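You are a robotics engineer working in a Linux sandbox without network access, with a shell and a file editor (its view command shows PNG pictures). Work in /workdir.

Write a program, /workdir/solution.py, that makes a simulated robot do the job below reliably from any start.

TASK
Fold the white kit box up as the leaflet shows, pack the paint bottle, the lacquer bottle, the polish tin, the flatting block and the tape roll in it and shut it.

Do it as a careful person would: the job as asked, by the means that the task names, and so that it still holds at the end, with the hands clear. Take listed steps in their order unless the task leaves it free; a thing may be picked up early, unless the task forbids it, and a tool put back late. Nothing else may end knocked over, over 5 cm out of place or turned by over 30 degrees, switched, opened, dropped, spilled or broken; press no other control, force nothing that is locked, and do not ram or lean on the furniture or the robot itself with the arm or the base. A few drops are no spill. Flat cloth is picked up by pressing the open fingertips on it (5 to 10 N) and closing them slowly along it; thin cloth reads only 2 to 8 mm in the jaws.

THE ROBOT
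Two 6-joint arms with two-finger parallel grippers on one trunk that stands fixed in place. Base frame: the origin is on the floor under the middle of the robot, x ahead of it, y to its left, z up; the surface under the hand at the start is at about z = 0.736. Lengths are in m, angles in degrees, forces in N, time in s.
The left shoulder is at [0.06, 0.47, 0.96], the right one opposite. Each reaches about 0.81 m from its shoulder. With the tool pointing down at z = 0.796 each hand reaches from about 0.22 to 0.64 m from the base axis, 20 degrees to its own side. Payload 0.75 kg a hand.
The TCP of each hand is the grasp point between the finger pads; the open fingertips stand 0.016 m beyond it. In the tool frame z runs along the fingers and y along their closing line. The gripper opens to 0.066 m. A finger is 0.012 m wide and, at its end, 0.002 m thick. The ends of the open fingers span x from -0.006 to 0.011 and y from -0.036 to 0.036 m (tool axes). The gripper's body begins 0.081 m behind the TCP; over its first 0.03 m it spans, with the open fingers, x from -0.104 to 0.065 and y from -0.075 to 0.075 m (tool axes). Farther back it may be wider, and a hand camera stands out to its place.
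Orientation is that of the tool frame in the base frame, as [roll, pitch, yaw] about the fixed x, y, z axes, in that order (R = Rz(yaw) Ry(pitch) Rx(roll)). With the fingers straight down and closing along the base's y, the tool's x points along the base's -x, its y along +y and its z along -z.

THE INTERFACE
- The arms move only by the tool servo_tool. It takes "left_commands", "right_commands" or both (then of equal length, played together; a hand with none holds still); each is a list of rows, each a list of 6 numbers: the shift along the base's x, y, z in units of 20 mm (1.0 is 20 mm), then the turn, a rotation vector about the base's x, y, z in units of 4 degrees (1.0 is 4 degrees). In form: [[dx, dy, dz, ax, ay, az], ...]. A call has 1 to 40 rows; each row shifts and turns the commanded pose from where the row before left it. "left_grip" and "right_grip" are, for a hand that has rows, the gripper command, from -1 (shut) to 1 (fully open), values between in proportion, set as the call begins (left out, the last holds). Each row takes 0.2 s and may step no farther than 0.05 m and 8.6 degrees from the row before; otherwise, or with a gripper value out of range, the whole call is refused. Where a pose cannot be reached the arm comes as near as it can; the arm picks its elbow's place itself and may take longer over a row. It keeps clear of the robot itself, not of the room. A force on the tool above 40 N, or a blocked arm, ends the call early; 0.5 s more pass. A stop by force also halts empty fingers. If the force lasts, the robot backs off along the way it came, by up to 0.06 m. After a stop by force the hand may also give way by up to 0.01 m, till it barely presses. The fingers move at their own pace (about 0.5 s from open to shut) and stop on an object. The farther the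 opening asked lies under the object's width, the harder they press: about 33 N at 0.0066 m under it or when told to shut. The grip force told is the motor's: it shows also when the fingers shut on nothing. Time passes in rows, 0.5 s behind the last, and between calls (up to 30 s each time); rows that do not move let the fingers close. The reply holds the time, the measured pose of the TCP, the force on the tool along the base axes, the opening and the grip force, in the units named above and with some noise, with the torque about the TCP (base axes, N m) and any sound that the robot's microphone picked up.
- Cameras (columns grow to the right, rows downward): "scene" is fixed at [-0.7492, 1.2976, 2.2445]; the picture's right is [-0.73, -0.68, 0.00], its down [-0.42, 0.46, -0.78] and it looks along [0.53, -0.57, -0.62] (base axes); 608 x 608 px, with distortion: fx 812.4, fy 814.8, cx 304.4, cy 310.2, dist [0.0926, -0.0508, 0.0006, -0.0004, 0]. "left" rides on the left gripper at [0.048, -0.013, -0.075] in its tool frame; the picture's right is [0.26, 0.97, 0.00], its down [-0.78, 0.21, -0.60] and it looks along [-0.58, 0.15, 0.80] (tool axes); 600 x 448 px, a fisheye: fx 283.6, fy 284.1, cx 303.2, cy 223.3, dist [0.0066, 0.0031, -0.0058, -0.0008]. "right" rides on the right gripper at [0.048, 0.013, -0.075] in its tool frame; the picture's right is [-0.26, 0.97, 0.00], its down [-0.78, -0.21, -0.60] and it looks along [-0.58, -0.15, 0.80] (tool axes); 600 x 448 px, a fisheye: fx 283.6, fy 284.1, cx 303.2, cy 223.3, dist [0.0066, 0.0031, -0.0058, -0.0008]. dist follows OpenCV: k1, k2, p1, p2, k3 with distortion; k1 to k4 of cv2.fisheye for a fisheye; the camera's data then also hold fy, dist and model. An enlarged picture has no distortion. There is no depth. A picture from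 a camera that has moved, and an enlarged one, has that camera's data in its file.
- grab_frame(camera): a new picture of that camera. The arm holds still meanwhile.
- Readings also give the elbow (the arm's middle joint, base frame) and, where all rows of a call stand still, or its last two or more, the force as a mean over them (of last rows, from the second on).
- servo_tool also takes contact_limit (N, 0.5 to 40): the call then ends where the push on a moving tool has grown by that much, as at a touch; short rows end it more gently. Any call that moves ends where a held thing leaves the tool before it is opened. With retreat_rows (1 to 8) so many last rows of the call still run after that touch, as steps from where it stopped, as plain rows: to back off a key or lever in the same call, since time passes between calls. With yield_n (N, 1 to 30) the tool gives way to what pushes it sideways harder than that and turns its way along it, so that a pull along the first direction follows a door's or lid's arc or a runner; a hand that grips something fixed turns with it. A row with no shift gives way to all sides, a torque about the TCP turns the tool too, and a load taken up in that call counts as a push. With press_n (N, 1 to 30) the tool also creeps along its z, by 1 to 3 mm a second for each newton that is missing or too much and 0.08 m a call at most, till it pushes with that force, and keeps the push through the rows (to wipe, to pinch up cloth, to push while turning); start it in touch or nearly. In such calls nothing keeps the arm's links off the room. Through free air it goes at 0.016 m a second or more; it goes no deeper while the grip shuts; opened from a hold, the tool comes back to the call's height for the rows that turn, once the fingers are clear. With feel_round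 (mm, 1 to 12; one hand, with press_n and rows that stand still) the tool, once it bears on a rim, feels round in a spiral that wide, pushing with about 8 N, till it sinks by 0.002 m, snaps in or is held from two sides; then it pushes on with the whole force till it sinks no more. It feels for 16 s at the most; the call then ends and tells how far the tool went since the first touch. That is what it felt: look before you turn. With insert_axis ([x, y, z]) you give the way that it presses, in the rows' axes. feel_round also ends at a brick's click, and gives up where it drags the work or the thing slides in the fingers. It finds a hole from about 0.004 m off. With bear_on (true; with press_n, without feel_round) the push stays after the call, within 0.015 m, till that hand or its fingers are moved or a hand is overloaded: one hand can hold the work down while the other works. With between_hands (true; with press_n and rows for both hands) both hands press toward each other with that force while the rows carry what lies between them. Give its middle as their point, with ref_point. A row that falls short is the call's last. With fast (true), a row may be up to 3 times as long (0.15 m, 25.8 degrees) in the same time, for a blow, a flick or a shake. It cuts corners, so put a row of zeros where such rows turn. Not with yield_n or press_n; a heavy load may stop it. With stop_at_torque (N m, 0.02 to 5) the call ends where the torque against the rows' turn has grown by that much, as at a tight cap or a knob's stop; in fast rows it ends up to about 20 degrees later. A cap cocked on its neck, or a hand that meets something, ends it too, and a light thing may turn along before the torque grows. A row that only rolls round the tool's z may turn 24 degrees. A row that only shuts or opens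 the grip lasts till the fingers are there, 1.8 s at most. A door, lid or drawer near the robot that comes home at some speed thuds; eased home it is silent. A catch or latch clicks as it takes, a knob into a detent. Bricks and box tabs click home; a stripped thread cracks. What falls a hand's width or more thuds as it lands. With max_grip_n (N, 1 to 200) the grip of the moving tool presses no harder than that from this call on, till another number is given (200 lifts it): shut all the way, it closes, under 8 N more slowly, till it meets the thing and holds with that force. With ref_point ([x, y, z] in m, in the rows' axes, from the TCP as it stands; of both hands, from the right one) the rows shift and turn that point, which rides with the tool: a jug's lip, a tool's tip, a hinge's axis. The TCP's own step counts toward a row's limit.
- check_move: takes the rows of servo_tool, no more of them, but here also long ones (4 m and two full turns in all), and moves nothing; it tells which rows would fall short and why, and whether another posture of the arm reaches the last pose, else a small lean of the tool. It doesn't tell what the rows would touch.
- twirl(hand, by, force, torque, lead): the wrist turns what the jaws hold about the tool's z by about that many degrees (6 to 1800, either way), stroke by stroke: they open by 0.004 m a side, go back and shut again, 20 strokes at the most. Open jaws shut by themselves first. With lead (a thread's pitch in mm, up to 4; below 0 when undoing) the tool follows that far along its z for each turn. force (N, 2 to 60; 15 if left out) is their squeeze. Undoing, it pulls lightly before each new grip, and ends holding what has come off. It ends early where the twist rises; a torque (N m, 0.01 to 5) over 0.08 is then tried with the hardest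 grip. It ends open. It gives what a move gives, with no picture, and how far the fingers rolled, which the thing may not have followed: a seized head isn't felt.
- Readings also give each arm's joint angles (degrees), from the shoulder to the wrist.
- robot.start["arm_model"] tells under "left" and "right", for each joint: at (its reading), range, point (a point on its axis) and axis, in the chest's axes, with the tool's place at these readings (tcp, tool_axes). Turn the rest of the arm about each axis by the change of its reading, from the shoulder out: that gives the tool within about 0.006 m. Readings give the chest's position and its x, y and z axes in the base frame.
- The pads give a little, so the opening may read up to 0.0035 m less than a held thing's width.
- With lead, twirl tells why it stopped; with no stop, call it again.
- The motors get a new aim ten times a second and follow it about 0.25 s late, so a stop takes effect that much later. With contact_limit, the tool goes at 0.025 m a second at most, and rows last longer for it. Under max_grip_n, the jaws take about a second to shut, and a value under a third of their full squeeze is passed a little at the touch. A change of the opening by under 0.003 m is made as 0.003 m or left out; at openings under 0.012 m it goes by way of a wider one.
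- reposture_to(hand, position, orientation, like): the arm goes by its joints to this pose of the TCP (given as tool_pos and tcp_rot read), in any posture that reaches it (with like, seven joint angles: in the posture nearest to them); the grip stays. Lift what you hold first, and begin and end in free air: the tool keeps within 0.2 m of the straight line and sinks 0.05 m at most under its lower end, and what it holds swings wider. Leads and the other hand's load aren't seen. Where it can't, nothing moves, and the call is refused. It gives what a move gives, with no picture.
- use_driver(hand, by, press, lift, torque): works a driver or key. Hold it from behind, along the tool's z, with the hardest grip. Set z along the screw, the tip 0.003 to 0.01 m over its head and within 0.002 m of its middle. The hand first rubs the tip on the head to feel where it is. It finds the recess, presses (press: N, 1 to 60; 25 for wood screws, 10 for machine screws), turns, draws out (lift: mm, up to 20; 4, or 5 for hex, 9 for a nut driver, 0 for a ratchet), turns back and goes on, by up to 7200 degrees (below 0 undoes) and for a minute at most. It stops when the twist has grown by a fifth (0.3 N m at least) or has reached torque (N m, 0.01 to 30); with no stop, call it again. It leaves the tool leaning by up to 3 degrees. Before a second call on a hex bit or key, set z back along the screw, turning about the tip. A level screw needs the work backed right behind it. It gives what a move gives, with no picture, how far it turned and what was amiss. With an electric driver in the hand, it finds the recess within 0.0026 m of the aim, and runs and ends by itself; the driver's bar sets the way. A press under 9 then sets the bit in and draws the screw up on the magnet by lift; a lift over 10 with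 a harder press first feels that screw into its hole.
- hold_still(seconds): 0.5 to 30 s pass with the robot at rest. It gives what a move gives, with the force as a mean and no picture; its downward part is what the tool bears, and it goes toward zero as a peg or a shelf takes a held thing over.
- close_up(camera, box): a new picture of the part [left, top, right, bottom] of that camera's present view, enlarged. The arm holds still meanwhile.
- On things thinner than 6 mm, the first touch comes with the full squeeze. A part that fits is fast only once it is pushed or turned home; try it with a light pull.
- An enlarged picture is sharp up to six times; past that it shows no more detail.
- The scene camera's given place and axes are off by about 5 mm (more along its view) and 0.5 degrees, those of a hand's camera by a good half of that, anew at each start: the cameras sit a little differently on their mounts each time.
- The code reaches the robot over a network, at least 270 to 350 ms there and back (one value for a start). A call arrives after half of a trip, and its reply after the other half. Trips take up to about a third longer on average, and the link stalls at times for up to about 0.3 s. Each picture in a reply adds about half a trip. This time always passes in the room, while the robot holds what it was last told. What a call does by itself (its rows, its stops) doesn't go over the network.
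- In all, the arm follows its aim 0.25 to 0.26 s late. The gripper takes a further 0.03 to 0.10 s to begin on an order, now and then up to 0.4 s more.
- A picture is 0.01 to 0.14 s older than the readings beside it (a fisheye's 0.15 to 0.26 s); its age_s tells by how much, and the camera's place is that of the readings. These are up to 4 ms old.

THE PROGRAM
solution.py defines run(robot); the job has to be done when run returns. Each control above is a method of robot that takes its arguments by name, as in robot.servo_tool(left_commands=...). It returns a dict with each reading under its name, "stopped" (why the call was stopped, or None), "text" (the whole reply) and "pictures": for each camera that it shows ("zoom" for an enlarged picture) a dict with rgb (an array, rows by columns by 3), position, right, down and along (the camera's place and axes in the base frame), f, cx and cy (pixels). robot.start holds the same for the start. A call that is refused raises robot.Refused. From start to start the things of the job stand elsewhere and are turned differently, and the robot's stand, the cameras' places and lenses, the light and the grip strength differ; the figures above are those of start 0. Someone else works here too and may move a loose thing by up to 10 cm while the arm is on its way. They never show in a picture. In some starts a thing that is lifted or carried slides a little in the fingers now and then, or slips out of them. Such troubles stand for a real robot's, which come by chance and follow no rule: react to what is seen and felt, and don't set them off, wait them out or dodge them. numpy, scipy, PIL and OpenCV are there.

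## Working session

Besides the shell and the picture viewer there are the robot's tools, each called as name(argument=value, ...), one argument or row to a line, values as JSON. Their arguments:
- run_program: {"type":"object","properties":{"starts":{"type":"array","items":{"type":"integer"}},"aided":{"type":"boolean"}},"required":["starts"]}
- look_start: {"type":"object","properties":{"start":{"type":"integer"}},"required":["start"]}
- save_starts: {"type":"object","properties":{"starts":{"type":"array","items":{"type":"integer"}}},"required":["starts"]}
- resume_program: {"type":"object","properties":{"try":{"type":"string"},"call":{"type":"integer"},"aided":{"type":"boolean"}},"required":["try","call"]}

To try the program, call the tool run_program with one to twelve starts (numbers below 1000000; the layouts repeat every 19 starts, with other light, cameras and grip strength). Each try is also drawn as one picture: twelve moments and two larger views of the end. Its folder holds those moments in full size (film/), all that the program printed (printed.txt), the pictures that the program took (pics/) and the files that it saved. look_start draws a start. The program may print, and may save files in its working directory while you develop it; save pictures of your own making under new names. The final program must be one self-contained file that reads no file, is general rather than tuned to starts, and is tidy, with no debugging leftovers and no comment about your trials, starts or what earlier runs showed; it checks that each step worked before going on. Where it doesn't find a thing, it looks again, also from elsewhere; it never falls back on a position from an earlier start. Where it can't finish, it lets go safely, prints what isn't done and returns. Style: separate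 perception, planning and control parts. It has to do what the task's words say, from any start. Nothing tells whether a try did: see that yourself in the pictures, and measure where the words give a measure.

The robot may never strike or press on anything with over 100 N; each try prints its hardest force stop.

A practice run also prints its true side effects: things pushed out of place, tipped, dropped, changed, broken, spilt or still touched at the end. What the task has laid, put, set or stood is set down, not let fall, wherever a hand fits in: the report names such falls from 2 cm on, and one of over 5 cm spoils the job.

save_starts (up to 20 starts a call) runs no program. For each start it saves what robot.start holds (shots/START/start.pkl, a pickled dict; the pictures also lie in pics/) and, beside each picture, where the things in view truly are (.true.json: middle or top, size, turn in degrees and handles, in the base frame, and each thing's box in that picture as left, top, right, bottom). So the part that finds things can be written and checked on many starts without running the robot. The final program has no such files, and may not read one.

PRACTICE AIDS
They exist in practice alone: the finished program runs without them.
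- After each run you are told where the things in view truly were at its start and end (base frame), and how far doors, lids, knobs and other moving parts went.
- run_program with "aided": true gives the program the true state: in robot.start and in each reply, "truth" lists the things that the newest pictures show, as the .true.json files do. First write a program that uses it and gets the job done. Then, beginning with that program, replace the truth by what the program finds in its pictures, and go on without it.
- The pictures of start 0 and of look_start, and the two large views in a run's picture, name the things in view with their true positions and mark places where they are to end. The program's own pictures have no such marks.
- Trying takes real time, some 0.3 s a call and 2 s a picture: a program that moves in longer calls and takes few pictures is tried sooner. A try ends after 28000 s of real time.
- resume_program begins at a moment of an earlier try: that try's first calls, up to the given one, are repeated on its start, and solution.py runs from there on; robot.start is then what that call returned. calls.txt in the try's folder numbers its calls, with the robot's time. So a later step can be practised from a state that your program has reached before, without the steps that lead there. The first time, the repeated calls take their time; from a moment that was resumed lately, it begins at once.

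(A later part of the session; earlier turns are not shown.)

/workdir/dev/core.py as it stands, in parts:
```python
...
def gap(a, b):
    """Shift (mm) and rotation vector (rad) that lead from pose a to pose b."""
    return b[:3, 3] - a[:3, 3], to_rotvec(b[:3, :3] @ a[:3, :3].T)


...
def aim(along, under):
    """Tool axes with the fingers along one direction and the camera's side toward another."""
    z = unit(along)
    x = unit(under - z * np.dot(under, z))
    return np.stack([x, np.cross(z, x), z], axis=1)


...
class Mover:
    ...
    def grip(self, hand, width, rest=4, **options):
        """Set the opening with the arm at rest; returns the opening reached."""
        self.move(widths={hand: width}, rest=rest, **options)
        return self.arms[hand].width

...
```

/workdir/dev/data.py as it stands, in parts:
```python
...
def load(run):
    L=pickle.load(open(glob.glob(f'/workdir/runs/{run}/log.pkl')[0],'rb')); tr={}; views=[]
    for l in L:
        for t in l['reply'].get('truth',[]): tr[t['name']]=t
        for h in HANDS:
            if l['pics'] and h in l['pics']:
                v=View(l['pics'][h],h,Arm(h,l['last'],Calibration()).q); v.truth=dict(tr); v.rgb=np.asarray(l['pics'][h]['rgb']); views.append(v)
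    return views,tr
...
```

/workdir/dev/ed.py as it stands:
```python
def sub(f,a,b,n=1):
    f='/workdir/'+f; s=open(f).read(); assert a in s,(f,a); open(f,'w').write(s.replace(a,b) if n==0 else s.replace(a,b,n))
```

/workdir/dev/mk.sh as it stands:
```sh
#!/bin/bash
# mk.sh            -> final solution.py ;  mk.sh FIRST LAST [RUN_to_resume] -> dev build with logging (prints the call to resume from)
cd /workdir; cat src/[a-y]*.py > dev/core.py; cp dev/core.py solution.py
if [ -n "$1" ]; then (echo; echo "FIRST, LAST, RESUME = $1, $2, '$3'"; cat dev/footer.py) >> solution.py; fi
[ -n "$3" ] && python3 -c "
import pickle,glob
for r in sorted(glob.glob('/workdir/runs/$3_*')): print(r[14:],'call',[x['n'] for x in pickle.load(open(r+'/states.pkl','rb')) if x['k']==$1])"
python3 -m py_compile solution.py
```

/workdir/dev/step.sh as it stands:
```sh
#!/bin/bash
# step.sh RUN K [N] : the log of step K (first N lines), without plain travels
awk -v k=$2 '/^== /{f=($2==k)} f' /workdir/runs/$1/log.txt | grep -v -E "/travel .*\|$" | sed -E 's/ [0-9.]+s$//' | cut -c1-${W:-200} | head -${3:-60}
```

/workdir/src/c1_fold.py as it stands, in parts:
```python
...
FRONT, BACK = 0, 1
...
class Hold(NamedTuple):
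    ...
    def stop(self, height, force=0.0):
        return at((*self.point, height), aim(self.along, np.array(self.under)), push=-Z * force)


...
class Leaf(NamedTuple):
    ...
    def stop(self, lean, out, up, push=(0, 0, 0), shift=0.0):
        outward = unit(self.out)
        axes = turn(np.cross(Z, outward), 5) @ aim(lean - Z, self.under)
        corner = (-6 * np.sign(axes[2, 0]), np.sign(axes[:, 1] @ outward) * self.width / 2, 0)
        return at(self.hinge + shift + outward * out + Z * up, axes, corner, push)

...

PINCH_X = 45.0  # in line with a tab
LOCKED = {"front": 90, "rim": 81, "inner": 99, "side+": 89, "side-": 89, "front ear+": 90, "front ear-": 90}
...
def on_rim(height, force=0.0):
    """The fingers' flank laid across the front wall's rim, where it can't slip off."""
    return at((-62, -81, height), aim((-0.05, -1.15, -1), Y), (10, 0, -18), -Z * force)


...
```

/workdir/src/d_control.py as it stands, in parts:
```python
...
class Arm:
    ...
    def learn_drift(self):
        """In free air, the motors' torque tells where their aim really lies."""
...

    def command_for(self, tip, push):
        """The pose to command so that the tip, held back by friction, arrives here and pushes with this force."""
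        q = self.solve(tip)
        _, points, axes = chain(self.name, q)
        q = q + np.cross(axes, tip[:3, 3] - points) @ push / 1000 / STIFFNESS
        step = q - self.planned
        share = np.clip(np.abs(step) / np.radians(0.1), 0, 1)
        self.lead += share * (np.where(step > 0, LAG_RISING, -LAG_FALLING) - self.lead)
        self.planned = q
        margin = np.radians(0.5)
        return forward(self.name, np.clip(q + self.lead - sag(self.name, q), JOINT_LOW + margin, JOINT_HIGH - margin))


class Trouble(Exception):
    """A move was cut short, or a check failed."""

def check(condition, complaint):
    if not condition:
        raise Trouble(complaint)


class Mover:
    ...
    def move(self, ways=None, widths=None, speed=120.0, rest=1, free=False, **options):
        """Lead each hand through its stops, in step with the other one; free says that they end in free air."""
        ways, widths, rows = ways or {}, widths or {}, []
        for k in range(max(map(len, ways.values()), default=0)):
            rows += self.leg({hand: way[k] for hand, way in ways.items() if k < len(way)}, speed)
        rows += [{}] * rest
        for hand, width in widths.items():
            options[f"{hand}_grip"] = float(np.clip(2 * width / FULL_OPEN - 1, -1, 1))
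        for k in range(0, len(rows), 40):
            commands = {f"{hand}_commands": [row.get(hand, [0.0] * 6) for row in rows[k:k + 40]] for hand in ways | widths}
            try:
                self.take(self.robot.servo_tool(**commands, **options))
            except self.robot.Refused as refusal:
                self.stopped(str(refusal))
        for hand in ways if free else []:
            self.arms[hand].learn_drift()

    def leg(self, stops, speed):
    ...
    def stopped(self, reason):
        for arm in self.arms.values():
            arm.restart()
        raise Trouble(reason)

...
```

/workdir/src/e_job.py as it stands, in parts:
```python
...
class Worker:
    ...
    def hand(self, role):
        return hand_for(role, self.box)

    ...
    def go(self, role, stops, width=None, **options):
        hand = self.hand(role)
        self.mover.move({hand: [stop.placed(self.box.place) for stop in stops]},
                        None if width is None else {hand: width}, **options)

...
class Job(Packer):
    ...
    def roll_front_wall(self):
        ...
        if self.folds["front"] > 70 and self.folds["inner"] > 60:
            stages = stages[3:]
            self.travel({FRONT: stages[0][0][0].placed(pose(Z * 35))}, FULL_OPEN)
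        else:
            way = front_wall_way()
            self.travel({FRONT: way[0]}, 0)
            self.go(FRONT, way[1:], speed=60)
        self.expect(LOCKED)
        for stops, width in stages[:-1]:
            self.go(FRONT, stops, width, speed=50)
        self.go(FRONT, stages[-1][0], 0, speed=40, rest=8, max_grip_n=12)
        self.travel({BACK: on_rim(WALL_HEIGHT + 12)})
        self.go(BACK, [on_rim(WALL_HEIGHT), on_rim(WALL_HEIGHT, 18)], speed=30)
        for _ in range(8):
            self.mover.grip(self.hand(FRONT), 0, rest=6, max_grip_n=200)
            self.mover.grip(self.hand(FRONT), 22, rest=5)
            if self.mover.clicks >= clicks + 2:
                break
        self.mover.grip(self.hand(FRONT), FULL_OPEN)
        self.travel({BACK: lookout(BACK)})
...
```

```bash
cd /workdir && dev/step.sh 060_start6 9 60; cat dev/dry.py; ls exp runs | tr '\n' ' '
```

```text
== 9 lock the front wall call 158 t=404
159 inspect/travel r[1 -70 79] e[3 -1 1] F[-1 -1 -8] w0 | s+=77 fe+=90 be+=88 s-=79 fe-=89 be-=88 box=[416 -43 -2 0] paint=[350 -336 751 -85 0] lacquer=[384 -455 751 -91 0] polish=[490 -340 750 131 0]
LOOK [3] ok fit [102] [417.4 -43.3 -1.6] d[1.4 -0.3 0.4] rim=1(0)
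163 pry/pin l[0 65 4] e[0 1 1] F[10 -8 25] w0 |
LOOK [6] ok fit [98] [417.9 -43.9 -1.6] d[1.9 0.1 0.4] rim=1(0)
166 roll_front_wall/pry r[4 -170 0] e[-2 -1 0] F[-8 -14 12] w52 |
167 roll_front_wall/pry r[7 -141 47] e[1 3 3] F[-3 -8 -3] w52 | rim=28 inner=32
168 roll_front_wall/pry r[5 -180 39] e[-1 2 0] F[12 8 -5] w50 | rim=9 inner=11
LOOK [13] ok fit [93] [419.7 -42.2 -0.9] d[2.7 -0.2 0.1] rim=19(9)
173 roll_front_wall r[46 -132 77] e[1 -4 -2] F[-1 -2 -8] w0 | front=41 rim=23 inner=24 box=[418 -42 -1 0]
174 roll_front_wall r[46 -131 72] e[1 -2 0] F[-1 -2 6] w50 | front=59
175 roll_front_wall r[47 -90 66] e[2 -1 3] F[-12 -9 6] w50 | front=89 rim=21 inner=23
176 roll_front_wall r[47 -76 49] e[2 -2 4] F[2 -4 13] w44 | front=91 inner=59 fe+=94 fe-=96
177 roll_front_wall r[48 -73 45] e[3 0 10] F[-16 -13 18] w38 | inner=76 s+=80 fe-=94
# 178 ['stopped in row 3 (right hand): the held thing left the tool; the commanded pose is now the measured one']
178 roll_front_wall r[49 -72 44] e[0 0 0] F[8 5 5] w32 | inner=89 fe+=92 s-=81
PRINT lock the front wall stopped in row 3 (right hand): the held thing left the tool; the commanded pose is now the measured one
PRINT FAILED 9 lock the front wall
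"""kinematic dry run of the job: dry.py START [first-step last-step] [p]; reach + collision check"""
import sys,os,pickle,json,inspect,numpy as np
sys.path.insert(0,'/workdir/dev')
from solid import *
import core
np.set_printoptions(precision=0,suppress=True,linewidth=200)
def box_solids(box):
    return {n:apply(box.poses[k],np.vstack([np.c_[PANELS[n][3],np.full(len(PANELS[n][3]),z)] for z in (-1.5,1.5)])) for k,n in enumerate(PANELS)}
def things(s):
    d={}
    for c in ['scene','left','right']:
        for t in json.load(open(f'/workdir/shots/{s}/pics/000_{c}.true.json'))['things']: d.setdefault(t['name'],t)
    return d
class Fake:
    class Refused(Exception): pass
    def __init__(s,S): s.start=pickle.load(open(f'/workdir/shots/{S}/start.pkl','rb'))
pics=[]; T0=[0]; ON=[True]
def tag():
    return '/'.join('%s:%d'%(f.function,f.lineno) for f in inspect.stack(0)[2:7][::-1] if f.filename.endswith('core.py') and f.function not in('attempt','go'))
def move(self,ways=None,widths=None,speed=120,rest=1,**k):
    ways=ways or {}
    for h,w in (widths or {}).items(): self.arms[h].width=w if w or ways else HELD[0]
    bad={}
    def note(k,v): bad[k]=min(bad.get(k,1e9),round(float(v)))
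    T0[0]+=0.9+0.2*rest
    for i in range(max(map(len,ways.values()),default=0)):
        gs=[gap(self.arms[h].goal.tip,w[i].tip) for h,w in ways.items() if i<len(w)]
        n=steps_for(gs,30,15); T0[0]+=0.2*steps_for(gs,speed*.2,6.5)
        for t in np.arange(1,n+1)/n if ON[0] else [1]:
            T={h:blend(a.goal.tip,ways[h][i].tip,t) if i<len(ways.get(h,[])) else a.goal.tip for h,a in self.arms.items()}
            if not ON[0]: continue
            so={h:arm_solids(h,T[h],self.arms[h].width) for h in HANDS}
            for h in ways:
                d=np.degrees(joints_for(h,T[h]))
                if d[1]>67: note(h[0]+' -q2',-d[1])
                if d[2]<15: note(h[0]+' q3',d[2])
                if d[4]<17: note(h[0]+' q5',d[4])
                if d[4]>121: note(h[0]+' -q5',-d[4])
                if abs(d[5])>168: note(h[0]+' -q6',-abs(d[5]))
                if abs(d[3])>150: note(h[0]+' -q4',-abs(d[3]))
                for a,p in so[h].items():
                    if a in('upper',): continue
                    if p[:,0].min()<190:
                        v=dist(p,boxp((-200,170),(-700,700),(700,830)))
                        if v<15: note(h[0]+' '+a+'/slab',v)
                    if p[:,0].max()>632: note(h[0]+' -xmax',-p[:,0].max())
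                    if a[0]!='f' or a=='fore':
                        if p[:,2].min()<H+12: note(h[0]+' '+a+'/table',p[:,2].min()-H)
                        for b,q in (box_solids(job.box).items() if job.box else ()):
                            if q[:,2].max()+10>p[:,2].min():
                                v=dist(p,q)
                                if v<8: note(h[0]+' '+a+'/'+b,v)
            for a,p in so['left'].items():
                for b,q in so['right'].items():
                    if p[:,1].min()-q[:,1].max()<18:
                        v=dist(p,q)
                        if v<18: note('l %s/r %s'%(a,b),v)
        for h in ways:
            a=self.arms[h]; a.goal=Stop(T[h]); a.q=a.solve(T[h])
    if bad: print('  !!',tag(),bad)
    if 'p' in sys.argv and ON[0] and ways:
        so=[(q,(235,235,235)) for q in box_solids(job.box).values()]
        for h,c in (('left',(60,150,60)),('right',(60,60,180))): so+=[(q,c) for q in arm_solids(h,self.arms[h].goal.tip,self.arms[h].width).values()]
        pics.append(render(so,apply(job.box.place,(0,70,110)),[-1,0.15,-0.45],0.5,300))
Mover.move=move; Mover.view=lambda s,h: type('V',(),{})(); Mover.wait=lambda s,t: T0.__setitem__(0,T0[0]+t); Mover.settle=lambda s,h:0
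Calibration.camera=lambda s,v:0; Calibration.count=lambda s,h:9
class FT:
    def __init__(s,*a): s.cells=cell_grid(np.array([450.,0]),850,5.)
    def room_at(s,p): return np.minimum(p[...,0]-250,630-p[...,0])
core.Table=FT
HELD=[8]
import time
def pt(name,scene,places,f=core.plan_transfer):
    t=time.time(); p=f(name,scene,places)
    if 't' in sys.argv and ON[0] and p and getattr(pt,'last',0)!=(name,T0[0]//60): print('   ',name,scene.items[name].point[:2],round(scene.items[name].yaw),'->',p.place.point[:2],p.hand[0],p.width,'lean',round(np.degrees(np.arccos(-p.way[0][2,2]))),[np.degrees(joints_for(p.hand,p.way[k]))[[1,3,4,5]] for k in (0,-1)],len(p.way),'%.1fs'%(time.time()-t)); pt.last=(name,T0[0]//60)
    return p
core.plan_transfer=pt
nums=[int(a) for a in sys.argv[2:] if a.isdigit()] or [0,99]
for S in map(int,sys.argv[1].split(',')):
    tr=things(S); b=tr['white kit box']; H=b['centre'][2]*1e3
    def see_blank(s,v):
        s.box=Box((b['centre'][0]*1e3,b['centre'][1]*1e3,wrap(b['yaw'],180)),H,1 if abs(wrap(b['yaw']))<90 else -1); s.calibration.blanks=[s.box]
    seen={}
    def see_box(s,views,searches):
        for c in searches:
            if len(c[0])==1:
                n=list(c[0])[0]; seen[n]=seen.get(n,0)+1
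                if seen[n]==3 and s.box.folds[n]==0: s.box=s.box.changed(folds={n:12})
        return True
    def see_item(s,name,views,reach=None):
        HELD[0]=KINDS[name].width
        if name not in s.items:
            t=tr.get(name) or things(6)[name]; s.items[name]=Item(np.r_[np.array(t['centre'][:2])*1e3,H-1.5],t['yaw'],1)
        return True
    Scene.see_blank=see_blank; Scene.see_box=see_box; Scene.see_item=see_item
    job=Job(Fake(S)); T0[0]=0; print('START',S)
    for k,(title,step) in enumerate(job.steps()):
        ON[0]=k>=nums[0]
        if k>nums[1]: break
        try: step()
        except Trouble as e: print('TROUBLE',e)
        if 'v' in sys.argv: print(k,title,round(T0[0]))
if pics:
    pics+=[pics[0]*0]*(-len(pics)%5); cv2.imwrite('/tmp/d.png',np.vstack([np.hstack(pics[i:i+5]) for i in range(0,len(pics),5)]))
exp: cal.py collect.py e1.py e10.py e11.py e12.py e13.py e14.py e15.py e16.py e17.py e18.py e19.py e2.py e20.py e21.py e22.py e3.py e4.py e5.py e6.py e7.py e8.py e9.py head6.py lib.py  runs: 002_start4 003_start4 004_start6 005_start15 005_start6 006_start4 007_start4 008_start12 008_start6 009_start6 010_start6 011_start6 012_start6 013_start6 014_start6 015_start6 016_start6 017_start6 018_start6 019_start6 020_start6 021_start6 022_start6 023_start6 024_start6 025_start6 026_start6 027_start6 028_start6 029_start6 030_start6 031_start6 032_start6 033_start6 034_start6 035_start6 036_start6 037_start6 038_start6 039_start6 040_start6 041_start6 042_start6 043_start6 044_start6 045_start6 046_start6 047_start6 048_start6 049_start6 050_start6 051_start6 052_start6 053_start6 054_start6 055_start6 056_start1 056_start13 056_start14 056_start15 056_start18 056_start3 056_start5 056_start8 057_start6 057_start8 058_start1 058_start6 058_start8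 059_start6 060_start6 
```

```bash
cd /workdir && dev/step.sh 059_start6 9 60; cat exp/e14.py; cat runs/040_start6/log.txt | cut -c1-220 | tail -50
```

```text
== 9 lock the front wall call 158 t=404
159 inspect/travel r[2 -70 78] e[3 -1 0] F[-1 0 -8] w0 | s+=77 fe+=90 s-=79 fe-=89 be-=88 box=[416 -43 -2 0] paint=[350 -336 751 -85 0] lacquer=[384 -455 751 -91 0] polish=[490 -340 750 131 0] flattin
160 inspect/travel r[20 -214 132] e[0 1 2] F[11 6 -4] w0 | be+=88
LOOK [3] ok fit [99] [417.4 -43. -1.6] d[1.4 0. 0.4] rim=1(0)
163 pry/pin l[0 65 4] e[0 1 1] F[10 -8 26] w0 |
LOOK [6] ok fit [97] [417.7 -43. -1.5] d[1.7 -0. 0.5] rim=1(0)
166 roll_front_wall/pry r[4 -168 0] e[-2 2 0] F[-6 -12 10] w51 |
167 roll_front_wall/pry r[7 -140 47] e[1 4 3] F[-2 -9 -4] w51 | rim=25 inner=38
168 roll_front_wall/pry r[6 -180 40] e[0 1 1] F[12 8 -5] w50 | rim=7 inner=14
LOOK [13] ok fit [94] [419.2 -41.9 -0.9] d[2.2 0.1 0.1] rim=20(7)
173 roll_front_wall r[46 -132 78] e[1 -4 -1] F[-2 -3 -9] w0 | front=41 rim=19 inner=28
174 roll_front_wall r[46 -131 72] e[1 -2 1] F[4 0 7] w52 | front=58
175 roll_front_wall r[47 -76 55] e[2 -2 4] F[-12 -9 7] w52 | front=94 rim=28 inner=36 fe+=109
176 roll_front_wall r[47 -71 49] e[2 -2 7] F[-10 -13 16] w49 | rim=34 inner=42
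# 177 ['stopped in row 4 (right hand): the force on the tool passed its limit at 40 N (the readings are from after the stop); the comman
177 roll_front_wall r[49 -69 52] e[0 0 0] F[10 5 4] w45 | inner=49 box=[419 -41 0 0]
PRINT lock the front wall: stopped in row 4 (right hand): the force on the tool passed its limit at 40 N (the readings are from after the stop); the commanded pose is now the measured one
178 withdraw l[1 88 69] e[5 -4 12] F[6 -6 -7] w0 | s+=79 fe-=112
179 withdraw r[55 -78 120] e[6 5 10] F[-1 0 -7] w45 | front=52 rim=16 inner=25 fe+=90 box=[419 15 3 0] tape=[442 387 749 101 0]
181 withdraw/travel l[-75 368 166] e[1 -3 1] F[10 -4 -2] w0 r[-67 -291 166] e[-2 -2 2] F[11 5 0] w45 | fe-=90
LOOK [25, 26] ok fit [30 89] [420.6 14.8 2.8] d[1.6 -0.2 -0.2] front=59(52) inner=6(25) rim=15(16)
186 roll_front_wall/pin l[-1 63 4] e[-1 -1 1] F[8 -7 26] w0 |
LOOK [29] ok fit [84] [421.1 14. 2.8] d[2.1 -0. -0.2]
189 roll_front_wall r[46 -130 80] e[1 -1 1] F[-13 -8 1] w0 |
190 roll_front_wall r[45 -130 72] e[0 -1 1] F[3 1 5] w52 | front=61
191 roll_front_wall r[46 -76 54] e[1 -1 2] F[-14 -12 6] w52 | front=93 rim=29 inner=39 fe+=106
192 roll_front_wall r[47 -72 47] e[2 -3 5] F[-8 -11 12] w49 | rim=34 inner=48
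193 roll_front_wall r[50 -69 50] e[5 -2 16] F[-19 -21 18] w44 | rim=30 inner=59
# 194 ['stopped in row 3 (right hand): the force on the tool passed its limit at 40 N (the readings are from after the stop); the comman
194 roll_front_wall r[51 -66 53] e[0 0 0] F[5 4 4] w38 | inner=62
PRINT lock the front wall: stopped in row 3 (right hand): the force on the tool passed its limit at 40 N (the readings are from after the stop); the commanded pose is now the measured one
195 withdraw l[0 85 66] e[5 -6 9] F[9 -7 -8] w0 | fe-=104
196 withdraw r[54 -67 125] e[5 5 12] F[-1 0 -7] w39 | front=53 rim=16 inner=33 fe+=90 box=[423 30 4 0] flatting=[280 342 750 -37 0] tape=[439 402 749 103 0]
199 inspect/travel l[-2 151 128] e[-2 1 -2] F[-9 7 1] w0 r[-2 -153 126] e[-2 -3 -4] F[-10 -8 0] w39 | fe-=89
LOOK [42, 43] ok fit [94] [424.5 30.3 4.3] d[1.5 0.3 0.3] front=52(53) inner=48(33) rim=2(16)
203 roll_front_wall/pin l[-1 64 4] e[-1 0 1] F[7 -8 22] w0 |
LOOK [46] ok fit [95] [424.8 30.3 4.3] d[1.8 0.3 0.3]
206 roll_front_wall r[45 -128 78] e[0 0 -1] F[-15 -9 1] w0 |
207 roll_front_wall r[45 -129 71] e[0 0 0] F[3 1 5] w52 | front=58
208 roll_front_wall r[46 -76 54] e[1 -2 2] F[-13 -13 6] w52 | front=91 rim=26 inner=47 fe+=94
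209 roll_front_wall r[47 -72 43] e[2 -3 0] F[-9 -10 10] w49 | rim=34 inner=60 fe+=96
210 roll_front_wall r[49 -69 40] e[4 -2 6] F[-14 -15 10] w46 | rim=26 inner=81 s+=81 fe+=93 s-=81
211 roll_front_wall r[50 -68 38] e[5 2 12] F[-13 -15 13] w39 | inner=91
212 roll_front_wall r[50 -71 34] e[5 3 15] F[7 4 22] w32 | front=89 inner=106 s+=83 fe+=90 s-=83
213 roll_front_wall r[47 -76 33] e[2 7 16] F[9 12 2] w25 | rim=30 inner=112 s+=85 s-=85
214 roll_front_wall/travel l[-2 65 72] e[0 1 -2] F[0 1 -8] w0 | rim=32 inner=117 box=[423 28 4 0]
215 roll_front_wall/travel l[-58 -80 59] e[-3 1 -6] F[-7 13 3] w0 | inner=123 s+=87 s-=87
216 roll_front_wall l[-56 -81 55] e[-1 0 2] F[6 -11 23] w0 | rim=38
217 roll_front_wall/grip r[49 -84 29] e[4 -1 12] F[9 8 6] w8 | rim=55
218 roll_front_wall/grip r[49 -84 29] e[4 -1 12] F[-1 -1 2] w34 | rim=58 inner=94
219 roll_front_wall/grip r[49 -84 29] e[4 -1 12] F[-4 -4 2] w8 | rim=70 inner=110 s+=88 s-=88 flatting=[257 347 750 -37 0]
220 roll_front_wall/grip r[48 -84 29] e[3 -1 12] F[-4 -4 2] w34 | rim=53 inner=102 box=[422 26 5 0]
221 roll_front_wall/grip r[48 -84 29] e[3 -1 12] F[-13 -13 1] w8 | rim=59 inner=120 box=[422 29 5 0]
222 roll_front_wall/grip r[48 -83 29] e[3 0 12] F[-14 -14 1] w34 | rim=50 inner=105 box=[422 26 5 0]
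223 roll_front_wall/grip r[48 -83 29] e[3 0 12] F[-15 -15 1] w8 | rim=58 inner=121 box=[422 29 5 1]
224 roll_front_wall/grip r[48 -83 29] e[3 0 12] F[-15 -15 1] w34 | rim=49 inner=104 box=[423 24 5 0]
225 roll_front_wall/grip r[48 -83 29] e[3 0 12] F[-14 -14 2] w8 | rim=58 inner=121 box=[422 30 5 1]
226 roll_front_wall/grip r[48 -83 29] e[3 0 12] F[-14 -13 2] w34 | rim=49 inner=103 box=[423 23 5 0]
227 roll_front_wall/grip r[48 -83 29] e[3 0 12] F[-14 -13 2] w8 | rim=58 inner=121 box=[422 30 5 1]
228 roll_front_wall/grip r[48 -83 29] e[3 0 12] F[-14 -13 2] w34 | rim=48 inner=104 box=[423 24 5 0]
RESUME=(38,123)
def main(e):
    h=R; A=e.m.arms[h]; W=e.W
    e.zoom([0,-80,20],120)
    for w in (22,22,34,34,46):
        e.go('open',None,{h:w},rest=5)
        e.go('shut',None,{h:0},rest=6)
    e.zoom([0,-80,20],120)
    e.d.hold_still(seconds=15); e.go('w',None,{h:0},rest=2)
    RL=aim([0.25,-0.5,-1],Y)
    for f in (24,27): e.go('press',{L:(W([-55,-81,53],RL),-Z*f)},rest=3,speed=30)
    e.zoom([0,-80,20],120); e.grab(R)
125 open r [ 48 -82 24] e[3 1 7] F[ 1 1 -1] w22 | fw=90.5 iw=90.5 lbe=87.6 lfe=90.0 ls=88.7 rbe=88.6 rfe=90.0 rs=88.7 wt=76.4 box [400, -35, 742] 2 0
126 shut r [ 48 -82 24] e[3 1 7] F[3 2 0] w13 | fw=90.5 iw=97.2 lbe=87.5 lfe=90.0 ls=88.6 rbe=88.4 rfe=90.0 rs=88.6 wt=72.8 box [401, -37, 742] 1 0
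127 open r [ 48 -83 24] e[3 0 7] F[-2 -2 0] w22 | fw=90.4 iw=97.1 lbe=87.5 lfe=89.9 ls=88.5 rbe=88.4 rfe=90.0 rs=88.5 wt=72.9 box [401, -37, 742] 1 0
128 shut r [ 48 -83 24] e[3 0 7] F[3 1 0] w12 | fw=90.5 iw=101.5 lbe=87.5 lfe=90.0 ls=88.5 rbe=88.4 rfe=90.0 rs=88.4 wt=70.7 box [401, -37, 742] 1 0
129 open r [ 47 -83 24] e[2 0 7] F[5 4 1] w34 | fw=90.4 iw=101.4 lbe=87.5 lfe=89.9 ls=88.4 rbe=88.4 rfe=89.9 rs=88.4 wt=70.9 box [401, -37, 742] 1 0
130 shut r [ 48 -84 24] e[ 3 -1 7] F[6 4 4] w8 | fw=90.3 iw=108.6 lbe=87.5 lfe=89.8 ls=88.4 rbe=88.3 rfe=89.8 rs=88.4 wt=71.6 box [401, -36, 742] 1 0
   # 8 None ['heard: click, click']
131 open r [ 47 -84 24] e[ 2 -1 7] F[6 5 1] w34 | fw=90.5 iw=98.9 lbe=87.5 lfe=90.0 ls=88.8 rbe=88.3 rfe=90.0 rs=88.8 wt=80.2 box [401, -36, 742] 1 0
132 shut r [ 48 -84 23] e[ 3 -1 6] F[10 8 2] w8 | fw=90.4 iw=99.6 lbe=87.5 lfe=89.9 ls=88.9 rbe=88.3 rfe=89.9 rs=88.9 wt=80.9 box [400, -36, 742] 1 0
133 open r [ 47 -83 24] e[2 0 7] F[4 3 0] w46 | fw=90.4 iw=98.2 lbe=87.5 lfe=90.0 ls=88.9 rbe=88.3 rfe=90.0 rs=88.9 wt=80.9 box [400, -36, 742] 1 0
134 shut r [ 48 -84 24] e[ 3 -1 7] F[3 2 0] w8 | fw=90.3 iw=98.8 lbe=87.5 lfe=89.8 ls=88.9 rbe=88.3 rfe=89.8 rs=88.9 wt=81.7 box [400, -36, 742] 1 0
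137 w r [ 48 -84 24] e[ 3 -1 7] F[5 4 0] w8 | fw=90.2 iw=98.7 lbe=87.5 lfe=89.8 ls=88.9 rbe=88.3 rfe=89.8 rs=88.9 wt=81.7 box [400, -36, 742] 1 0
138 press l [-56 -79 52] e[-1 2 -1] F[ 4 -9 27] w0 | fw=90.3 iw=98.7 lbe=87.5 lfe=89.8 ls=88.9 rbe=88.3 rfe=89.8 rs=88.9 wt=81.8 box [400, -36, 742] 1 0
   # 16 stopped in row 4 (left hand): the force on the tool passed its limit at 40 N (the readings are from after the stop); the commanded pose is now the measured one ['stopped in row 4 (left hand): the force on the too
139 press STOP l [-54 -79 54] e[0 0 0] F[ 10 -19 31] w0 | fw=90.1 iw=98.5 lbe=87.5 lfe=89.7 ls=88.9 rbe=88.3 rfe=89.7 rs=88.9 wt=82.0 box [400, -36, 742] 1 0
```

```bash
cd /workdir && for r in 034 035 036 037 038; do echo "=== $r"; cat runs/${r}_start6/log.txt | sed -E 's/(lbe|rbe)=[0-9.]+ //g' | cut -c1-170 | tail -24; done; cat exp/e12.py
```

```text
=== 034
103 open r [ 1 -132 70] e[ 1 -2 -2] F[ 4 -1 6] w52 | fw=52.8 iw=10.2 lfe=89.1 ls=79.5 rfe=90.1 rs=77.8 wt=45.0 box [401, -36, 742] 2 0
104 f75 r [ 1 -90 65] e[ 1 -1 2] F[-9 -8 8] w52 | fw=85.0 iw=8.9 lfe=89.1 ls=79.5 rfe=90.4 rs=77.8 wt=43.0 box [401, -36, 742] 2 0
105 f85 r [ 1 -77 54] e[ 1 -2 3] F[-11 -14 10] w51 | fw=91.8 iw=29.3 lfe=98.2 ls=79.9 rfe=101.4 rs=78.9 wt=40.4 box [401, -36, 742] 2 0
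107 g90 r [ 3 -71 46] e[ 3 -3 4] F[-10 -13 12] w52 | fw=91.6 iw=47.1 lfe=97.6 ls=80.6 rfe=101.6 rs=80.3 wt=38.7 box [401, -36, 742] 2 0
109 g110 r [ 6 -66 45] e[ 6 1 11] F[-13 -15 16] w45 | fw=91.4 iw=63.4 lfe=96.6 ls=81.4 rfe=100.7 rs=82.1 wt=35.2 box [401, -36, 742] 2 0
110 g130 r [ 6 -69 35] e[6 1 9] F[ -9 -12 12] w39 | fw=90.7 iw=89.0 lfe=92.8 ls=83.0 rfe=93.4 rs=83.6 wt=32.9 box [401, -35, 742] 2 0
112 g150 r [ 6 -73 30] e[ 6 1 11] F[-11 -14 14] w30 | fw=90.6 iw=103.4 lfe=91.8 ls=84.8 rfe=91.8 rs=84.8 wt=36.2 box [401, -35, 742] 2 0
114 g170 r [ 6 -78 28] e[ 6 2 11] F[11 9 5] w21 | fw=89.2 iw=111.9 lfe=89.5 ls=85.8 rfe=89.5 rs=85.8 wt=41.3 box [402, -35, 742] 2 0
   # 14 stopped in row 3 (right hand): the held thing left the tool; the commanded pose is now the measured one ['stopped in row 3 (right hand): the held thing left the t
116 g180 STOP r [ 6 -82 27] e[0 0 0] F[9 7 5] w12 | fw=90.4 iw=122.1 lfe=89.9 ls=87.4 rfe=89.9 rs=87.4 wt=48.6 box [402, -35, 742] 2 0
=== 035
117 shut r [ 7 -84 27] e[ 1 -2 0] F[-1 -2 0] w8 | fw=90.6 iw=122.2 lfe=90.0 ls=87.6 rfe=90.0 wt=56.8 box [402, -35, 742] 2 0
121 down r [ 7 -84 27] e[0 0 0] F[9 9 7] w8 | fw=90.5 iw=121.1 lfe=90.0 ls=87.8 rfe=90.0 rs=87.8 wt=58.3 box [402, -35, 742] 2 0
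122 down r [ 7 -84 27] e[0 0 0] F[10 11 10] w8 | fw=90.5 iw=120.8 lfe=90.0 ls=87.8 rfe=90.0 rs=87.8 wt=58.6 box [402, -35, 742] 2 0
123 down r [ 7 -84 27] e[0 0 0] F[11 11 12] w8 | fw=90.5 iw=120.5 lfe=90.0 ls=87.8 rfe=90.0 rs=87.8 wt=58.9 box [402, -35, 742] 2 0
124 relax r [ 9 -83 29] e[2 1 2] F[ -2 -3 -10] w8 | bw=0.6 fw=90.5 iw=120.4 lfe=90.0 ls=87.9 rfe=90.0 rs=87.9 wt=59.0 box [404, -35, 743] 2 1
125 open r [ 13 -77 39] e[ 6 7 12] F[ 1 1 -6] w30 | fw=84.8 iw=91.0 lfe=89.1 ls=87.4 rfe=89.1 rs=87.4 wt=41.5 box [404, -35, 742] 2 0
126 up r [ 13 -79 100] e[ 6 4 10] F[-1 -1 -8] w30 | fw=51.7 iw=71.0 lfe=88.6 ls=83.1 rfe=88.3 rs=81.2 wt=32.9 box [404, -35, 742] 2 0
=== 036
115 ease r [ 6 -78 33] e[0 2 7] F[-12 -9 -4] w20 | bw=1.6 fw=89.4 iw=113.7 lfe=89.5 ls=86.4 rfe=89.5 wt=42.2 box [402, -35, 744] 2 2
   # 2 stopped in row 3 (right hand): the held thing left the tool; the commanded pose is now the measured one ['stopped in row 3 (right hand): the held thing left the to
116 w STOP r [ 8 -81 33] e[0 0 0] F[-7 -7 -2] w11 | bw=1.5 fw=90.5 iw=123.6 lfe=89.9 ls=87.3 rfe=89.9 wt=48.7 box [403, -35, 744] 2 2
=== 037
103 back r [ 46 -186 68] e[ 1 0 -1] F[-12 -4 2] w0 | fw=11.5 iw=0.6 ls=79.5 rfe=90.1 rs=77.8 wt=20.3 box [401, -36, 742] 2 0
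104 open r [ 46 -129 71] e[ 1 0 -1] F[-11 -6 4] w52 | fw=11.5 iw=0.6 ls=79.5 rfe=90.1 rs=77.8 wt=20.3 box [401, -36, 742] 2 0
105 f75 r [ 46 -89 62] e[1 0 0] F[-10 -7 4] w52 | fw=11.5 iw=0.6 ls=79.5 rfe=90.1 rs=77.8 wt=20.3 box [401, -36, 742] 2 0
106 f85 r [ 45 -75 51] e[ 0 -1 0] F[-10 -7 4] w52 | fw=11.5 iw=0.6 ls=79.5 rfe=90.1 rs=77.8 wt=20.3 box [401, -36, 742] 2 0
107 g90 r [ 43 -72 36] e[-2 -3 -6] F[-11 -7 4] w49 | fw=11.5 iw=0.6 lfe=89.1 rfe=90.1 rs=77.8 wt=20.3 box [401, -36, 742] 2 0
108 g110 r [ 43 -69 28] e[-2 -2 -6] F[-10 -8 2] w46 | fw=11.5 iw=0.6 lfe=89.1 rfe=90.1 rs=77.8 wt=20.3 box [401, -36, 742] 2 0
109 g130 r [ 44 -72 20] e[-1 -3 -6] F[-12 -12 2] w39 | fw=11.5 iw=0.6 lfe=89.1 rfe=90.1 rs=77.8 wt=20.3 box [401, -36, 742] 2 0
110 g150 r [ 44 -77 14] e[-1 -2 -5] F[-14 -13 2] w29 | fw=11.5 iw=0.6 lfe=89.1 rfe=90.1 rs=77.8 wt=20.3 box [401, -36, 742] 2 0
112 shut r [ 42 -85 10] e[-3 -2 -7] F[11 10 -3] w2 | fw=11.5 iw=0.6 lfe=89.1 rfe=88.6 rs=77.8 wt=20.3 box [401, -36, 742] 2 0
115 over l [-56 -77 62] e[-1 4 -3] F[-7 16 2] w0 | fw=11.5 iw=0.6 lfe=89.1 ls=79.5 rfe=89.3 rs=77.6 wt=20.3 box [401, -36, 742] 2 0
116 press l [-55 -80 52] e[ 0 1 -1] F[-3 7 4] w0 | fw=11.5 iw=0.6 lfe=89.1 ls=79.5 rfe=89.5 rs=77.6 wt=20.3 box [401, -36, 742] 2 0
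117 press l [-53 -77 48] e[ 2 4 -5] F[-3 10 6] w0 | fw=11.5 iw=0.5 lfe=92.5 ls=83.0 rfe=89.6 rs=77.6 wt=20.3 box [401, -36, 742] 2 0
118 press l [-48 -72 42] e[ 7 9 -11] F[4 2 8] w0 | fw=11.5 iw=0.5 lfe=98.0 ls=90.1 rfe=89.6 rs=77.5 wt=20.3 box [401, -36, 742] 2 0
119 press l [-47 -71 40] e[ 8 10 -13] F[ 5 0 12] w0 | fw=11.5 iw=0.5 lfe=99.2 ls=92.0 rfe=89.6 rs=77.5 wt=20.3 box [401, -36, 742] 2 0
120 press l [-47 -71 40] e[ 8 10 -13] F[ 6 -2 15] w0 | fw=11.5 iw=0.5 lfe=99.4 ls=92.0 rfe=89.6 rs=77.5 wt=20.3 box [401, -36, 742] 2 0
123 w r [ 40 -85 10] e[-3 -1 -7] F[7 8 0] w2 | fw=11.5 iw=0.5 lfe=99.5 ls=92.0 rfe=89.6 rs=77.5 wt=20.3 box [401, -36, 742] 2 0
124 off l [-54 -42 85] e[ 1 -1 0] F[ 9 -18 -4] w0 | fw=11.5 iw=0.5 lfe=89.3 ls=83.1 rfe=89.8 rs=77.4 wt=20.3 box [401, -36, 742] 2 0
125 open r [ 41 -85 10] e[-3 -2 -7] F[ 8 7 -6] w30 | fw=11.5 iw=0.5 lfe=89.3 ls=83.1 rfe=89.8 rs=77.4 wt=20.3 box [401, -36, 742] 2 0
126 up r [ 45 -84 90] e[1 0 0] F[-1 -1 -8] w30 | fw=11.5 iw=0.5 lfe=89.3 ls=83.1 rfe=89.8 rs=77.4 wt=20.3 box [401, -36, 742] 2 0
=== 038
103 back r [ 47 -132 79] e[ 2 -4 0] F[-1 -4 -2] w0 | fw=37.8 iw=9.2 ls=79.5 rfe=90.1 rs=77.8 wt=41.8 box [401, -36, 742] 2 0
104 open r [ 47 -132 72] e[ 2 -3 1] F[-4 -3 6] w52 | fw=54.1 iw=8.8 ls=79.5 rfe=90.1 rs=77.8 wt=41.5 box [401, -36, 742] 2 0
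105 f75 r [ 47 -88 66] e[2 1 4] F[-8 -6 6] w52 | fw=85.5 iw=8.8 ls=79.5 rfe=90.7 rs=77.8 wt=42.0 box [401, -36, 742] 2 0
106 f85 r [ 47 -75 57] e[ 2 -1 6] F[-11 -10 9] w52 | fw=91.8 iw=21.4 ls=80.0 rfe=101.4 rs=78.7 wt=42.7 box [401, -36, 742] 2 0
107 g90 r [ 47 -71 44] e[ 2 -3 2] F[-14 -11 11] w49 | fw=91.5 iw=52.8 ls=80.6 rfe=101.2 rs=80.7 wt=37.2 box [401, -36, 742] 2 0
108 g110 r [ 50 -68 46] e[ 5 -1 12] F[-15 -15 17] w45 | fw=91.4 iw=64.7 ls=81.2 rfe=100.3 rs=81.8 wt=33.7 box [401, -36, 742] 2 0
109 g130 r [ 51 -68 35] e[6 1 9] F[-2 -5 12] w39 | fw=90.7 iw=91.3 ls=82.8 rfe=93.3 rs=83.6 wt=30.8 box [401, -36, 742] 2 0
110 g150 r [ 51 -73 30] e[ 6 2 11] F[-12 -12 15] w31 | fw=88.9 iw=105.7 ls=84.3 rfe=89.4 rs=84.4 wt=33.1 box [401, -35, 742] 2 0
112 shut r [ 49 -78 25] e[4 5 8] F[13 13 -1] w21 | fw=89.4 iw=114.4 ls=86.3 rfe=89.5 rs=86.3 wt=41.5 box [401, -36, 742] 1 0
115 over l [-56 -78 63] e[-1 3 -2] F[-6 12 2] w0 | fw=90.5 iw=122.7 lfe=89.9 ls=87.4 rfe=89.9 rs=87.4 wt=48.7 box [400, -35, 742] 1 0
116 press l [-56 -81 56] e[-1 0 3] F[-3 7 6] w0 | fw=90.5 iw=122.2 lfe=89.9 ls=87.6 rfe=89.9 rs=87.6 wt=51.5 box [400, -35, 742] 2 0
117 press l [-55 -82 56] e[ 0 -1 3] F[-5 10 10] w0 | fw=90.5 iw=121.7 lfe=90.0 ls=87.7 rfe=90.0 rs=87.7 wt=54.3 box [400, -35, 742] 2 0
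118 press l [-55 -82 55] e[ 0 -1 2] F[ 4 -7 17] w0 | bw=-0.7 fw=90.5 iw=120.6 lfe=90.0 ls=87.8 rfe=90.0 rs=87.8 wt=57.9 box [400, -35, 742] 2 0
119 press l [-55 -81 55] e[0 0 2] F[ 6 -11 21] w0 | bw=-0.7 fw=90.5 iw=119.2 lfe=90.0 ls=87.9 rfe=90.0 rs=87.9 wt=60.3 box [400, -35, 742] 2 0
120 press l [-55 -81 55] e[0 0 2] F[ 8 -16 26] w0 | fw=90.5 iw=118.4 lfe=90.0 ls=88.0 rfe=90.0 rs=88.0 wt=61.2 box [400, -35, 742] 2 0
123 w r [ 49 -83 24] e[4 0 7] F[ 2 1 -2] w8 | fw=90.4 iw=117.0 lfe=89.9 ls=88.1 rfe=89.9 rs=88.1 wt=62.7 box [400, -35, 742] 2 0
124 off l [-55 -42 85] e[ 0 -1 0] F[ 9 -18 -4] w0 | fw=90.4 iw=116.9 lfe=89.9 ls=88.1 rfe=89.9 rs=88.1 wt=62.7 box [400, -35, 742] 2 0
125 open r [ 48 -82 24] e[3 1 7] F[1 1 0] w30 | fw=88.2 iw=103.2 lfe=89.4 ls=87.7 rfe=89.4 rs=87.7 wt=49.6 box [400, -39, 742] 2 0
126 up r [ 47 -84 89] e[ 2 -1 -1] F[-1 -1 -9] w30 | bw=1.6 fw=86.5 iw=95.5 lfe=89.3 ls=87.6 rfe=89.3 rs=87.6 wt=45.0 box [400, -50, 789] 1 10
RESUME=(28,24)
def main(e):
    W=e.W; A=e.m.arms[R]; h=R
    e.zoom([-60,-20,0],150)
    hinge=np.array([-96.5,-12,0]); out=-X; r=51; w=60
    e.go('press',{L:(e.m.arms[L].goal,-Z*20)})
    for lean,roll,fr,od,top in ((0.22,10,8,6,11),(0.22,10,8,0,11),(0.02,10,8,6,11),(0.02,2,8,6,11),(0.22,2,8,6,11),(0.1,5,4,3,11),(0.1,5,12,10,11),(0.1,5,8,12,50)):
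        e.d.say('TRY',lean,roll,fr,od)
        lean=Y*lean
        RR=turn(np.cross(Z,out),roll)@aim(lean-Z,-lean); s=np.sign(RR[:,1]@out)
        P=lambda d,z: W(hinge+out*d+Z*z,RR,(6,s*w/2,0)); F=lambda d,z: e.B[:3,:3]@(out*d+Z*z)
        e.setbox()
        e.over(h,P(r+11,6),40,w); A.loaded=True
        e.go('in',{h:[P(r+7,-1.5),(P(r+7,-1.5),-Z*3),(P(r,-1.5),F(-fr,-5))]},speed=30)
        def arc(a):
            t=min(3,0.2*a)
            return P(r*cos(a)-od*(a/top)**0.5,r*sin(a)-1.5),F(-fr*cos(a)-t*sin(a),-fr*sin(a)+t*cos(a)+2)
        for a in (4,8,11,20,30,40,50):
            if a<=top: e.go('a%d'%a,{h:arc(a)},speed=30)
        e.go('off',{h:P(r+12,r*0.6)})
```

```bash
cd /workdir && python3 - <<'E'
import pickle
for r in ('059_start6','060_start6','034_start6','038_start6'):
    L=pickle.load(open(f'runs/{r}/log.pkl','rb'))
    print(r,[ (round(l['reply']['right_width']*1000),round(l['reply']['right_grip_force'],1),'STOP' if l['reply'].get('stopped') else '') for l in L if 'right_width' in l['reply'] and (l['reply']['right_grip_force']>1.5 or l['reply'].get('stopped')) and l['reply']['right_width']>0.005][:24])
E
PYTHONPATH=dev python3 - <<'E'
from ed import sub
sub('src/c1_fold.py','PINCH_X = 45.0','PINCH_X = 58.0')
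sub('src/e_job.py','''        for stops, width in stages[:-1]:
            self.go(FRONT, stops, width, speed=50)
        self.go(FRONT, stages[-1][0], 0, speed=40, rest=8, max_grip_n=12)
''','''        for stops, width in stages:
            self.go(FRONT, stops, width if width > 40 else None, speed=50)
            if width < 40:
                self.mover.grip(self.hand(FRONT), width if width > 12 else 0, rest=1)
''')
E
dev/mk.sh 9 9 058 && python3 dev/dry.py 6,8 9 9
```

```text
059_start6 [(51, 3.0, ''), (51, 3.5, ''), (45, 0.1, 'STOP'), (38, 0.0, 'STOP'), (32, 17.5, ''), (25, 8.3, ''), (21, 9.4, ''), (18, 9.1, ''), (15, 11.8, ''), (8, 23.6, ''), (8, 33.2, ''), (8, 32.8, ''), (8, 33.2, ''), (8, 32.9, ''), (8, 33.4, ''), (8, 33.1, ''), (8, 32.6, '')]
060_start6 [(52, 3.9, ''), (52, 3.3, ''), (32, 2.0, 'STOP')]
034_start6 [(30, 7.1, ''), (21, 18.7, ''), (12, 8.9, 'STOP')]
038_start6 [(31, 11.8, ''), (21, 10.1, ''), (12, 9.4, ''), (11, 10.1, ''), (10, 10.2, ''), (9, 10.2, ''), (8, 9.0, ''), (9, 10.0, ''), (8, 33.1, ''), (8, 32.8, '')]
058_start1 call [137]
058_start6 call [158]
058_start8 call [160]
START 6
  !! roll_front_wall:1529/travel:1307/travel:1260 {'l rail/r rail': 15, 'l rail/r cam': 11}
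  !! roll_front_wall:1530 {'l rail/r rail': 14, 'l rail/r cam': 7}
  !! roll_front_wall:1537/travel:1307/travel:1254 {'l rail/r rail': 14, 'l rail/r cam': 7}
START 8
  !! roll_front_wall:1529/travel:1307/travel:1260 {'l rail/r rail': 15, 'l cam/r rail': 11}
  !! roll_front_wall:1530 {'l rail/r rail': 14, 'l cam/r rail': 7}
  !! roll_front_wall:1537/travel:1307/travel:1254 {'l rail/r rail': 14, 'l cam/r rail': 7}
```

```bash
cd /workdir && PYTHONPATH=dev python3 - <<'E'
from ed import sub
sub('src/c1_fold.py','aim((-0.05, -1.15, -1), Y), (10, 0, -18)','aim((0.15, -1.15, -1), -Z), (10, 0, -18)')
sub('src/e_job.py','''        for stops, width in stages:
            self.go(FRONT, stops, width if width > 40 else None, speed=50)
            if width < 40:
                self.mover.grip(self.hand(FRONT), width if width > 12 else 0, rest=1)
''','''        for stops, width in stages[:-1]:
            self.go(FRONT, stops, width, speed=50)
        self.go(FRONT, stages[-1][0], 0, speed=40, rest=8, max_grip_n=16)
''')
sub('src/d_control.py','''def check(condition''','''class Slip(Trouble):
    """Something has left the fingers."""


def check(condition''')
sub('src/d_control.py','''        ways, widths, rows = ways or {}, widths or {}, []
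        for k in range(max''','''        ways, widths = ways or {}, widths or {}
        carrying = any(self.arms[hand].pinching for hand in ways.keys() - widths.keys())
        pressing = {hand: [arm.goal] for hand, arm in self.arms.items() if hand not in ways and arm.goal.push.any()}
        for last_try in (carrying, False, True):
            try:
                self.play(ways, widths, speed, rest, **options)
                break
            except Slip:  # card that is only pushed may leave the fingers without harm
                if last_try:
                    raise
                if pressing:
                    self.play(pressing, {}, 40, 1)
                ways = {hand: self.arms[hand].rest_of(way) for hand, way in ways.items()}
        for hand in ways if free else []:
            self.arms[hand].learn_drift()

    def play(self, ways, widths, speed, rest, **options):
        rows = []
        for k in range(max''')
sub('src/d_control.py','''                self.stopped(str(refusal))
        for hand in ways if free else []:
            self.arms[hand].learn_drift()
''','''                self.stopped(str(refusal))
''')
sub('src/d_control.py','''        raise Trouble(reason)''','''        raise (Slip if "left the tool" in reason else Trouble)(reason)''')
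sub('src/d_control.py','''    def command_for(''','''    def rest_of(self, way):
        return way[np.argmin([np.linalg.norm(gap(self.tip, stop.tip)[0]) for stop in way]):]

    def command_for(''')
E
dev/mk.sh 9 14 058 && python3 dev/dry.py 6,8 9 9
```

```text
058_start1 call [137]
058_start6 call [158]
058_start8 call [160]
START 6
  !! roll_front_wall:1551 {'l rail/r cam': 15}
  !! roll_front_wall:1558/travel:1329/travel:1276 {'l rail/r cam': 15}
START 8
  !! roll_front_wall:1551 {'l cam/r rail': 15}
  !! roll_front_wall:1558/travel:1329/travel:1276 {'l cam/r rail': 15}
```

resume_program(
  try="058_start6",
  call=158,
  aided=true,
)

```text
start 6: the program ran to its end; ended at 513 s after 50 calls; force stops 0; side effects: none; picture: runs/061_start6/film.png
truly, at the start (base frame, m): white kit box middle [0.39, -0.05, 0.742], turned 0.0 degrees; paint bottle middle [0.35, -0.336, 0.751], turned -85.0 degrees; white kit box inside top [0.39, -0.049, 0.743], turned 0.0 degrees; lacquer bottle middle [0.384, -0.455, 0.751], turned -91.0 degrees; polish tin middle [0.49, -0.34, 0.75], turned 131.0 degrees; flatting block middle [0.283, 0.336, 0.75], turned -37.0 degrees; tape roll middle [0.444, 0.369, 0.749], turned 100.0 degrees; white kit box back wall middle [0.39, 0.062, 0.742], turned to -0.0 degrees (shut 90.0, open 0.0); white kit box left back ear middle [0.268, 0.062, 0.742], turned to 0.0 degrees (shut 90.0, open 0.0); white kit box lid middle [0.39, 0.169, 0.742], turned to 0.0 degrees (shut 90.0, open 0.0); white kit box left lid wing middle [0.279, 0.172, 0.742], turned to 0.0 degrees (shut 90.0, open 0.0); white kit box left side middle [0.268, -0.05, 0.742], turned to 0.0 degrees (shut 90.0, open 0.0); white kit box right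 back ear middle [0.512, 0.061, 0.742], turned to 0.0 degrees (shut 90.0, open 0.0); white kit box right lid wing middle [0.502, 0.172, 0.742], turned to 0.0 degrees (shut 90.0, open 0.0); white kit box left front ear middle [0.268, -0.163, 0.742], turned to -0.0 degrees (shut 90.0, open 0.0); white kit box right side middle [0.512, -0.05, 0.742], turned to 0.0 degrees (shut 90.0, open 0.0)
truly, at the end (base frame, m): white kit box middle [0.42, -0.038, 0.742], turned 0.0 degrees; paint bottle middle [0.35, -0.336, 0.751], turned -85.0 degrees; white kit box inside top [0.42, -0.037, 0.743], turned 0.0 degrees; lacquer bottle middle [0.384, -0.455, 0.751], turned -91.0 degrees; polish tin middle [0.49, -0.34, 0.75], turned 131.0 degrees; flatting block middle [0.283, 0.336, 0.75], turned -37.0 degrees; tape roll middle [0.444, 0.369, 0.749], turned 100.0 degrees; white kit box wall top middle [0.42, -0.156, 0.786], turned to 39.4 degrees (shut 90.0, open 0.0); white kit box inner wall middle [0.42, -0.132, 0.796], turned to 72.9 degrees (shut 90.0, open 0.0); white kit box front wall middle [0.42, -0.141, 0.762], turned to 52.1 degrees (shut 90.0, open 0.0); white kit box left front ear middle [0.349, -0.123, 0.771], turned to 87.0 degrees (shut 90.0, open 0.0); white kit box left back ear middle [0.348, 0.046, 0.771], turned to 87.3 degrees (shut 90.0, open 0.0); white kit box back wall middle [0.42, 0.074, 0.742], turned to -0.0 degrees (shut 90.0, open 0.0); white kit box right back ear middle [0.492, 0.046, 0.771], turned to 87.8 degrees (shut 90.0, open 0.0); white kit box lid middle [0.42, 0.181, 0.742], turned to 0.0 degrees (shut 90.0, open 0.0); white kit box left lid wing middle [0.308, 0.184, 0.742], turned to 0.0 degrees (shut 90.0, open 0.0)
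truly, parts that move: white kit box back wall turns from 90 (shut) to 0 (open) degrees: -0 at the start, -0.6 to -0 on the way, -0 at the end; white kit box left back ear turns from 90 (shut) to 0 (open) degrees: 0 at the start, 0 to 87.6 on the way, 87.3 at the end; white kit box lid turns from 90 (shut) to 0 (open) degrees: 0 at the start, 0 to 0 on the way, 0 at the end; white kit box left lid wing turns from 90 (shut) to 0 (open) degrees: 0 at the start, 0 to 0 on the way, 0 at the end; white kit box left side turns from 90 (shut) to 0 (open) degrees: 0 at the start, 0 to 88.4 on the way, 85.8 at the end; white kit box right back ear turns from 90 (shut) to 0 (open) degrees: 0 at the start, 0 to 88.5 on the way, 87.8 at the end; white kit box right lid wing turns from 90 (shut) to 0 (open) degrees: 0 at the start, 0 to 0 on the way, 0 at the end; white kit box left front ear turns from 90 (shut) to 0 (open) degrees: -0 at the start, -0 to 95.1 on the way, 87 at the end
lock the front wall the tabs aren't home
FAILED 9 lock the front wall
```

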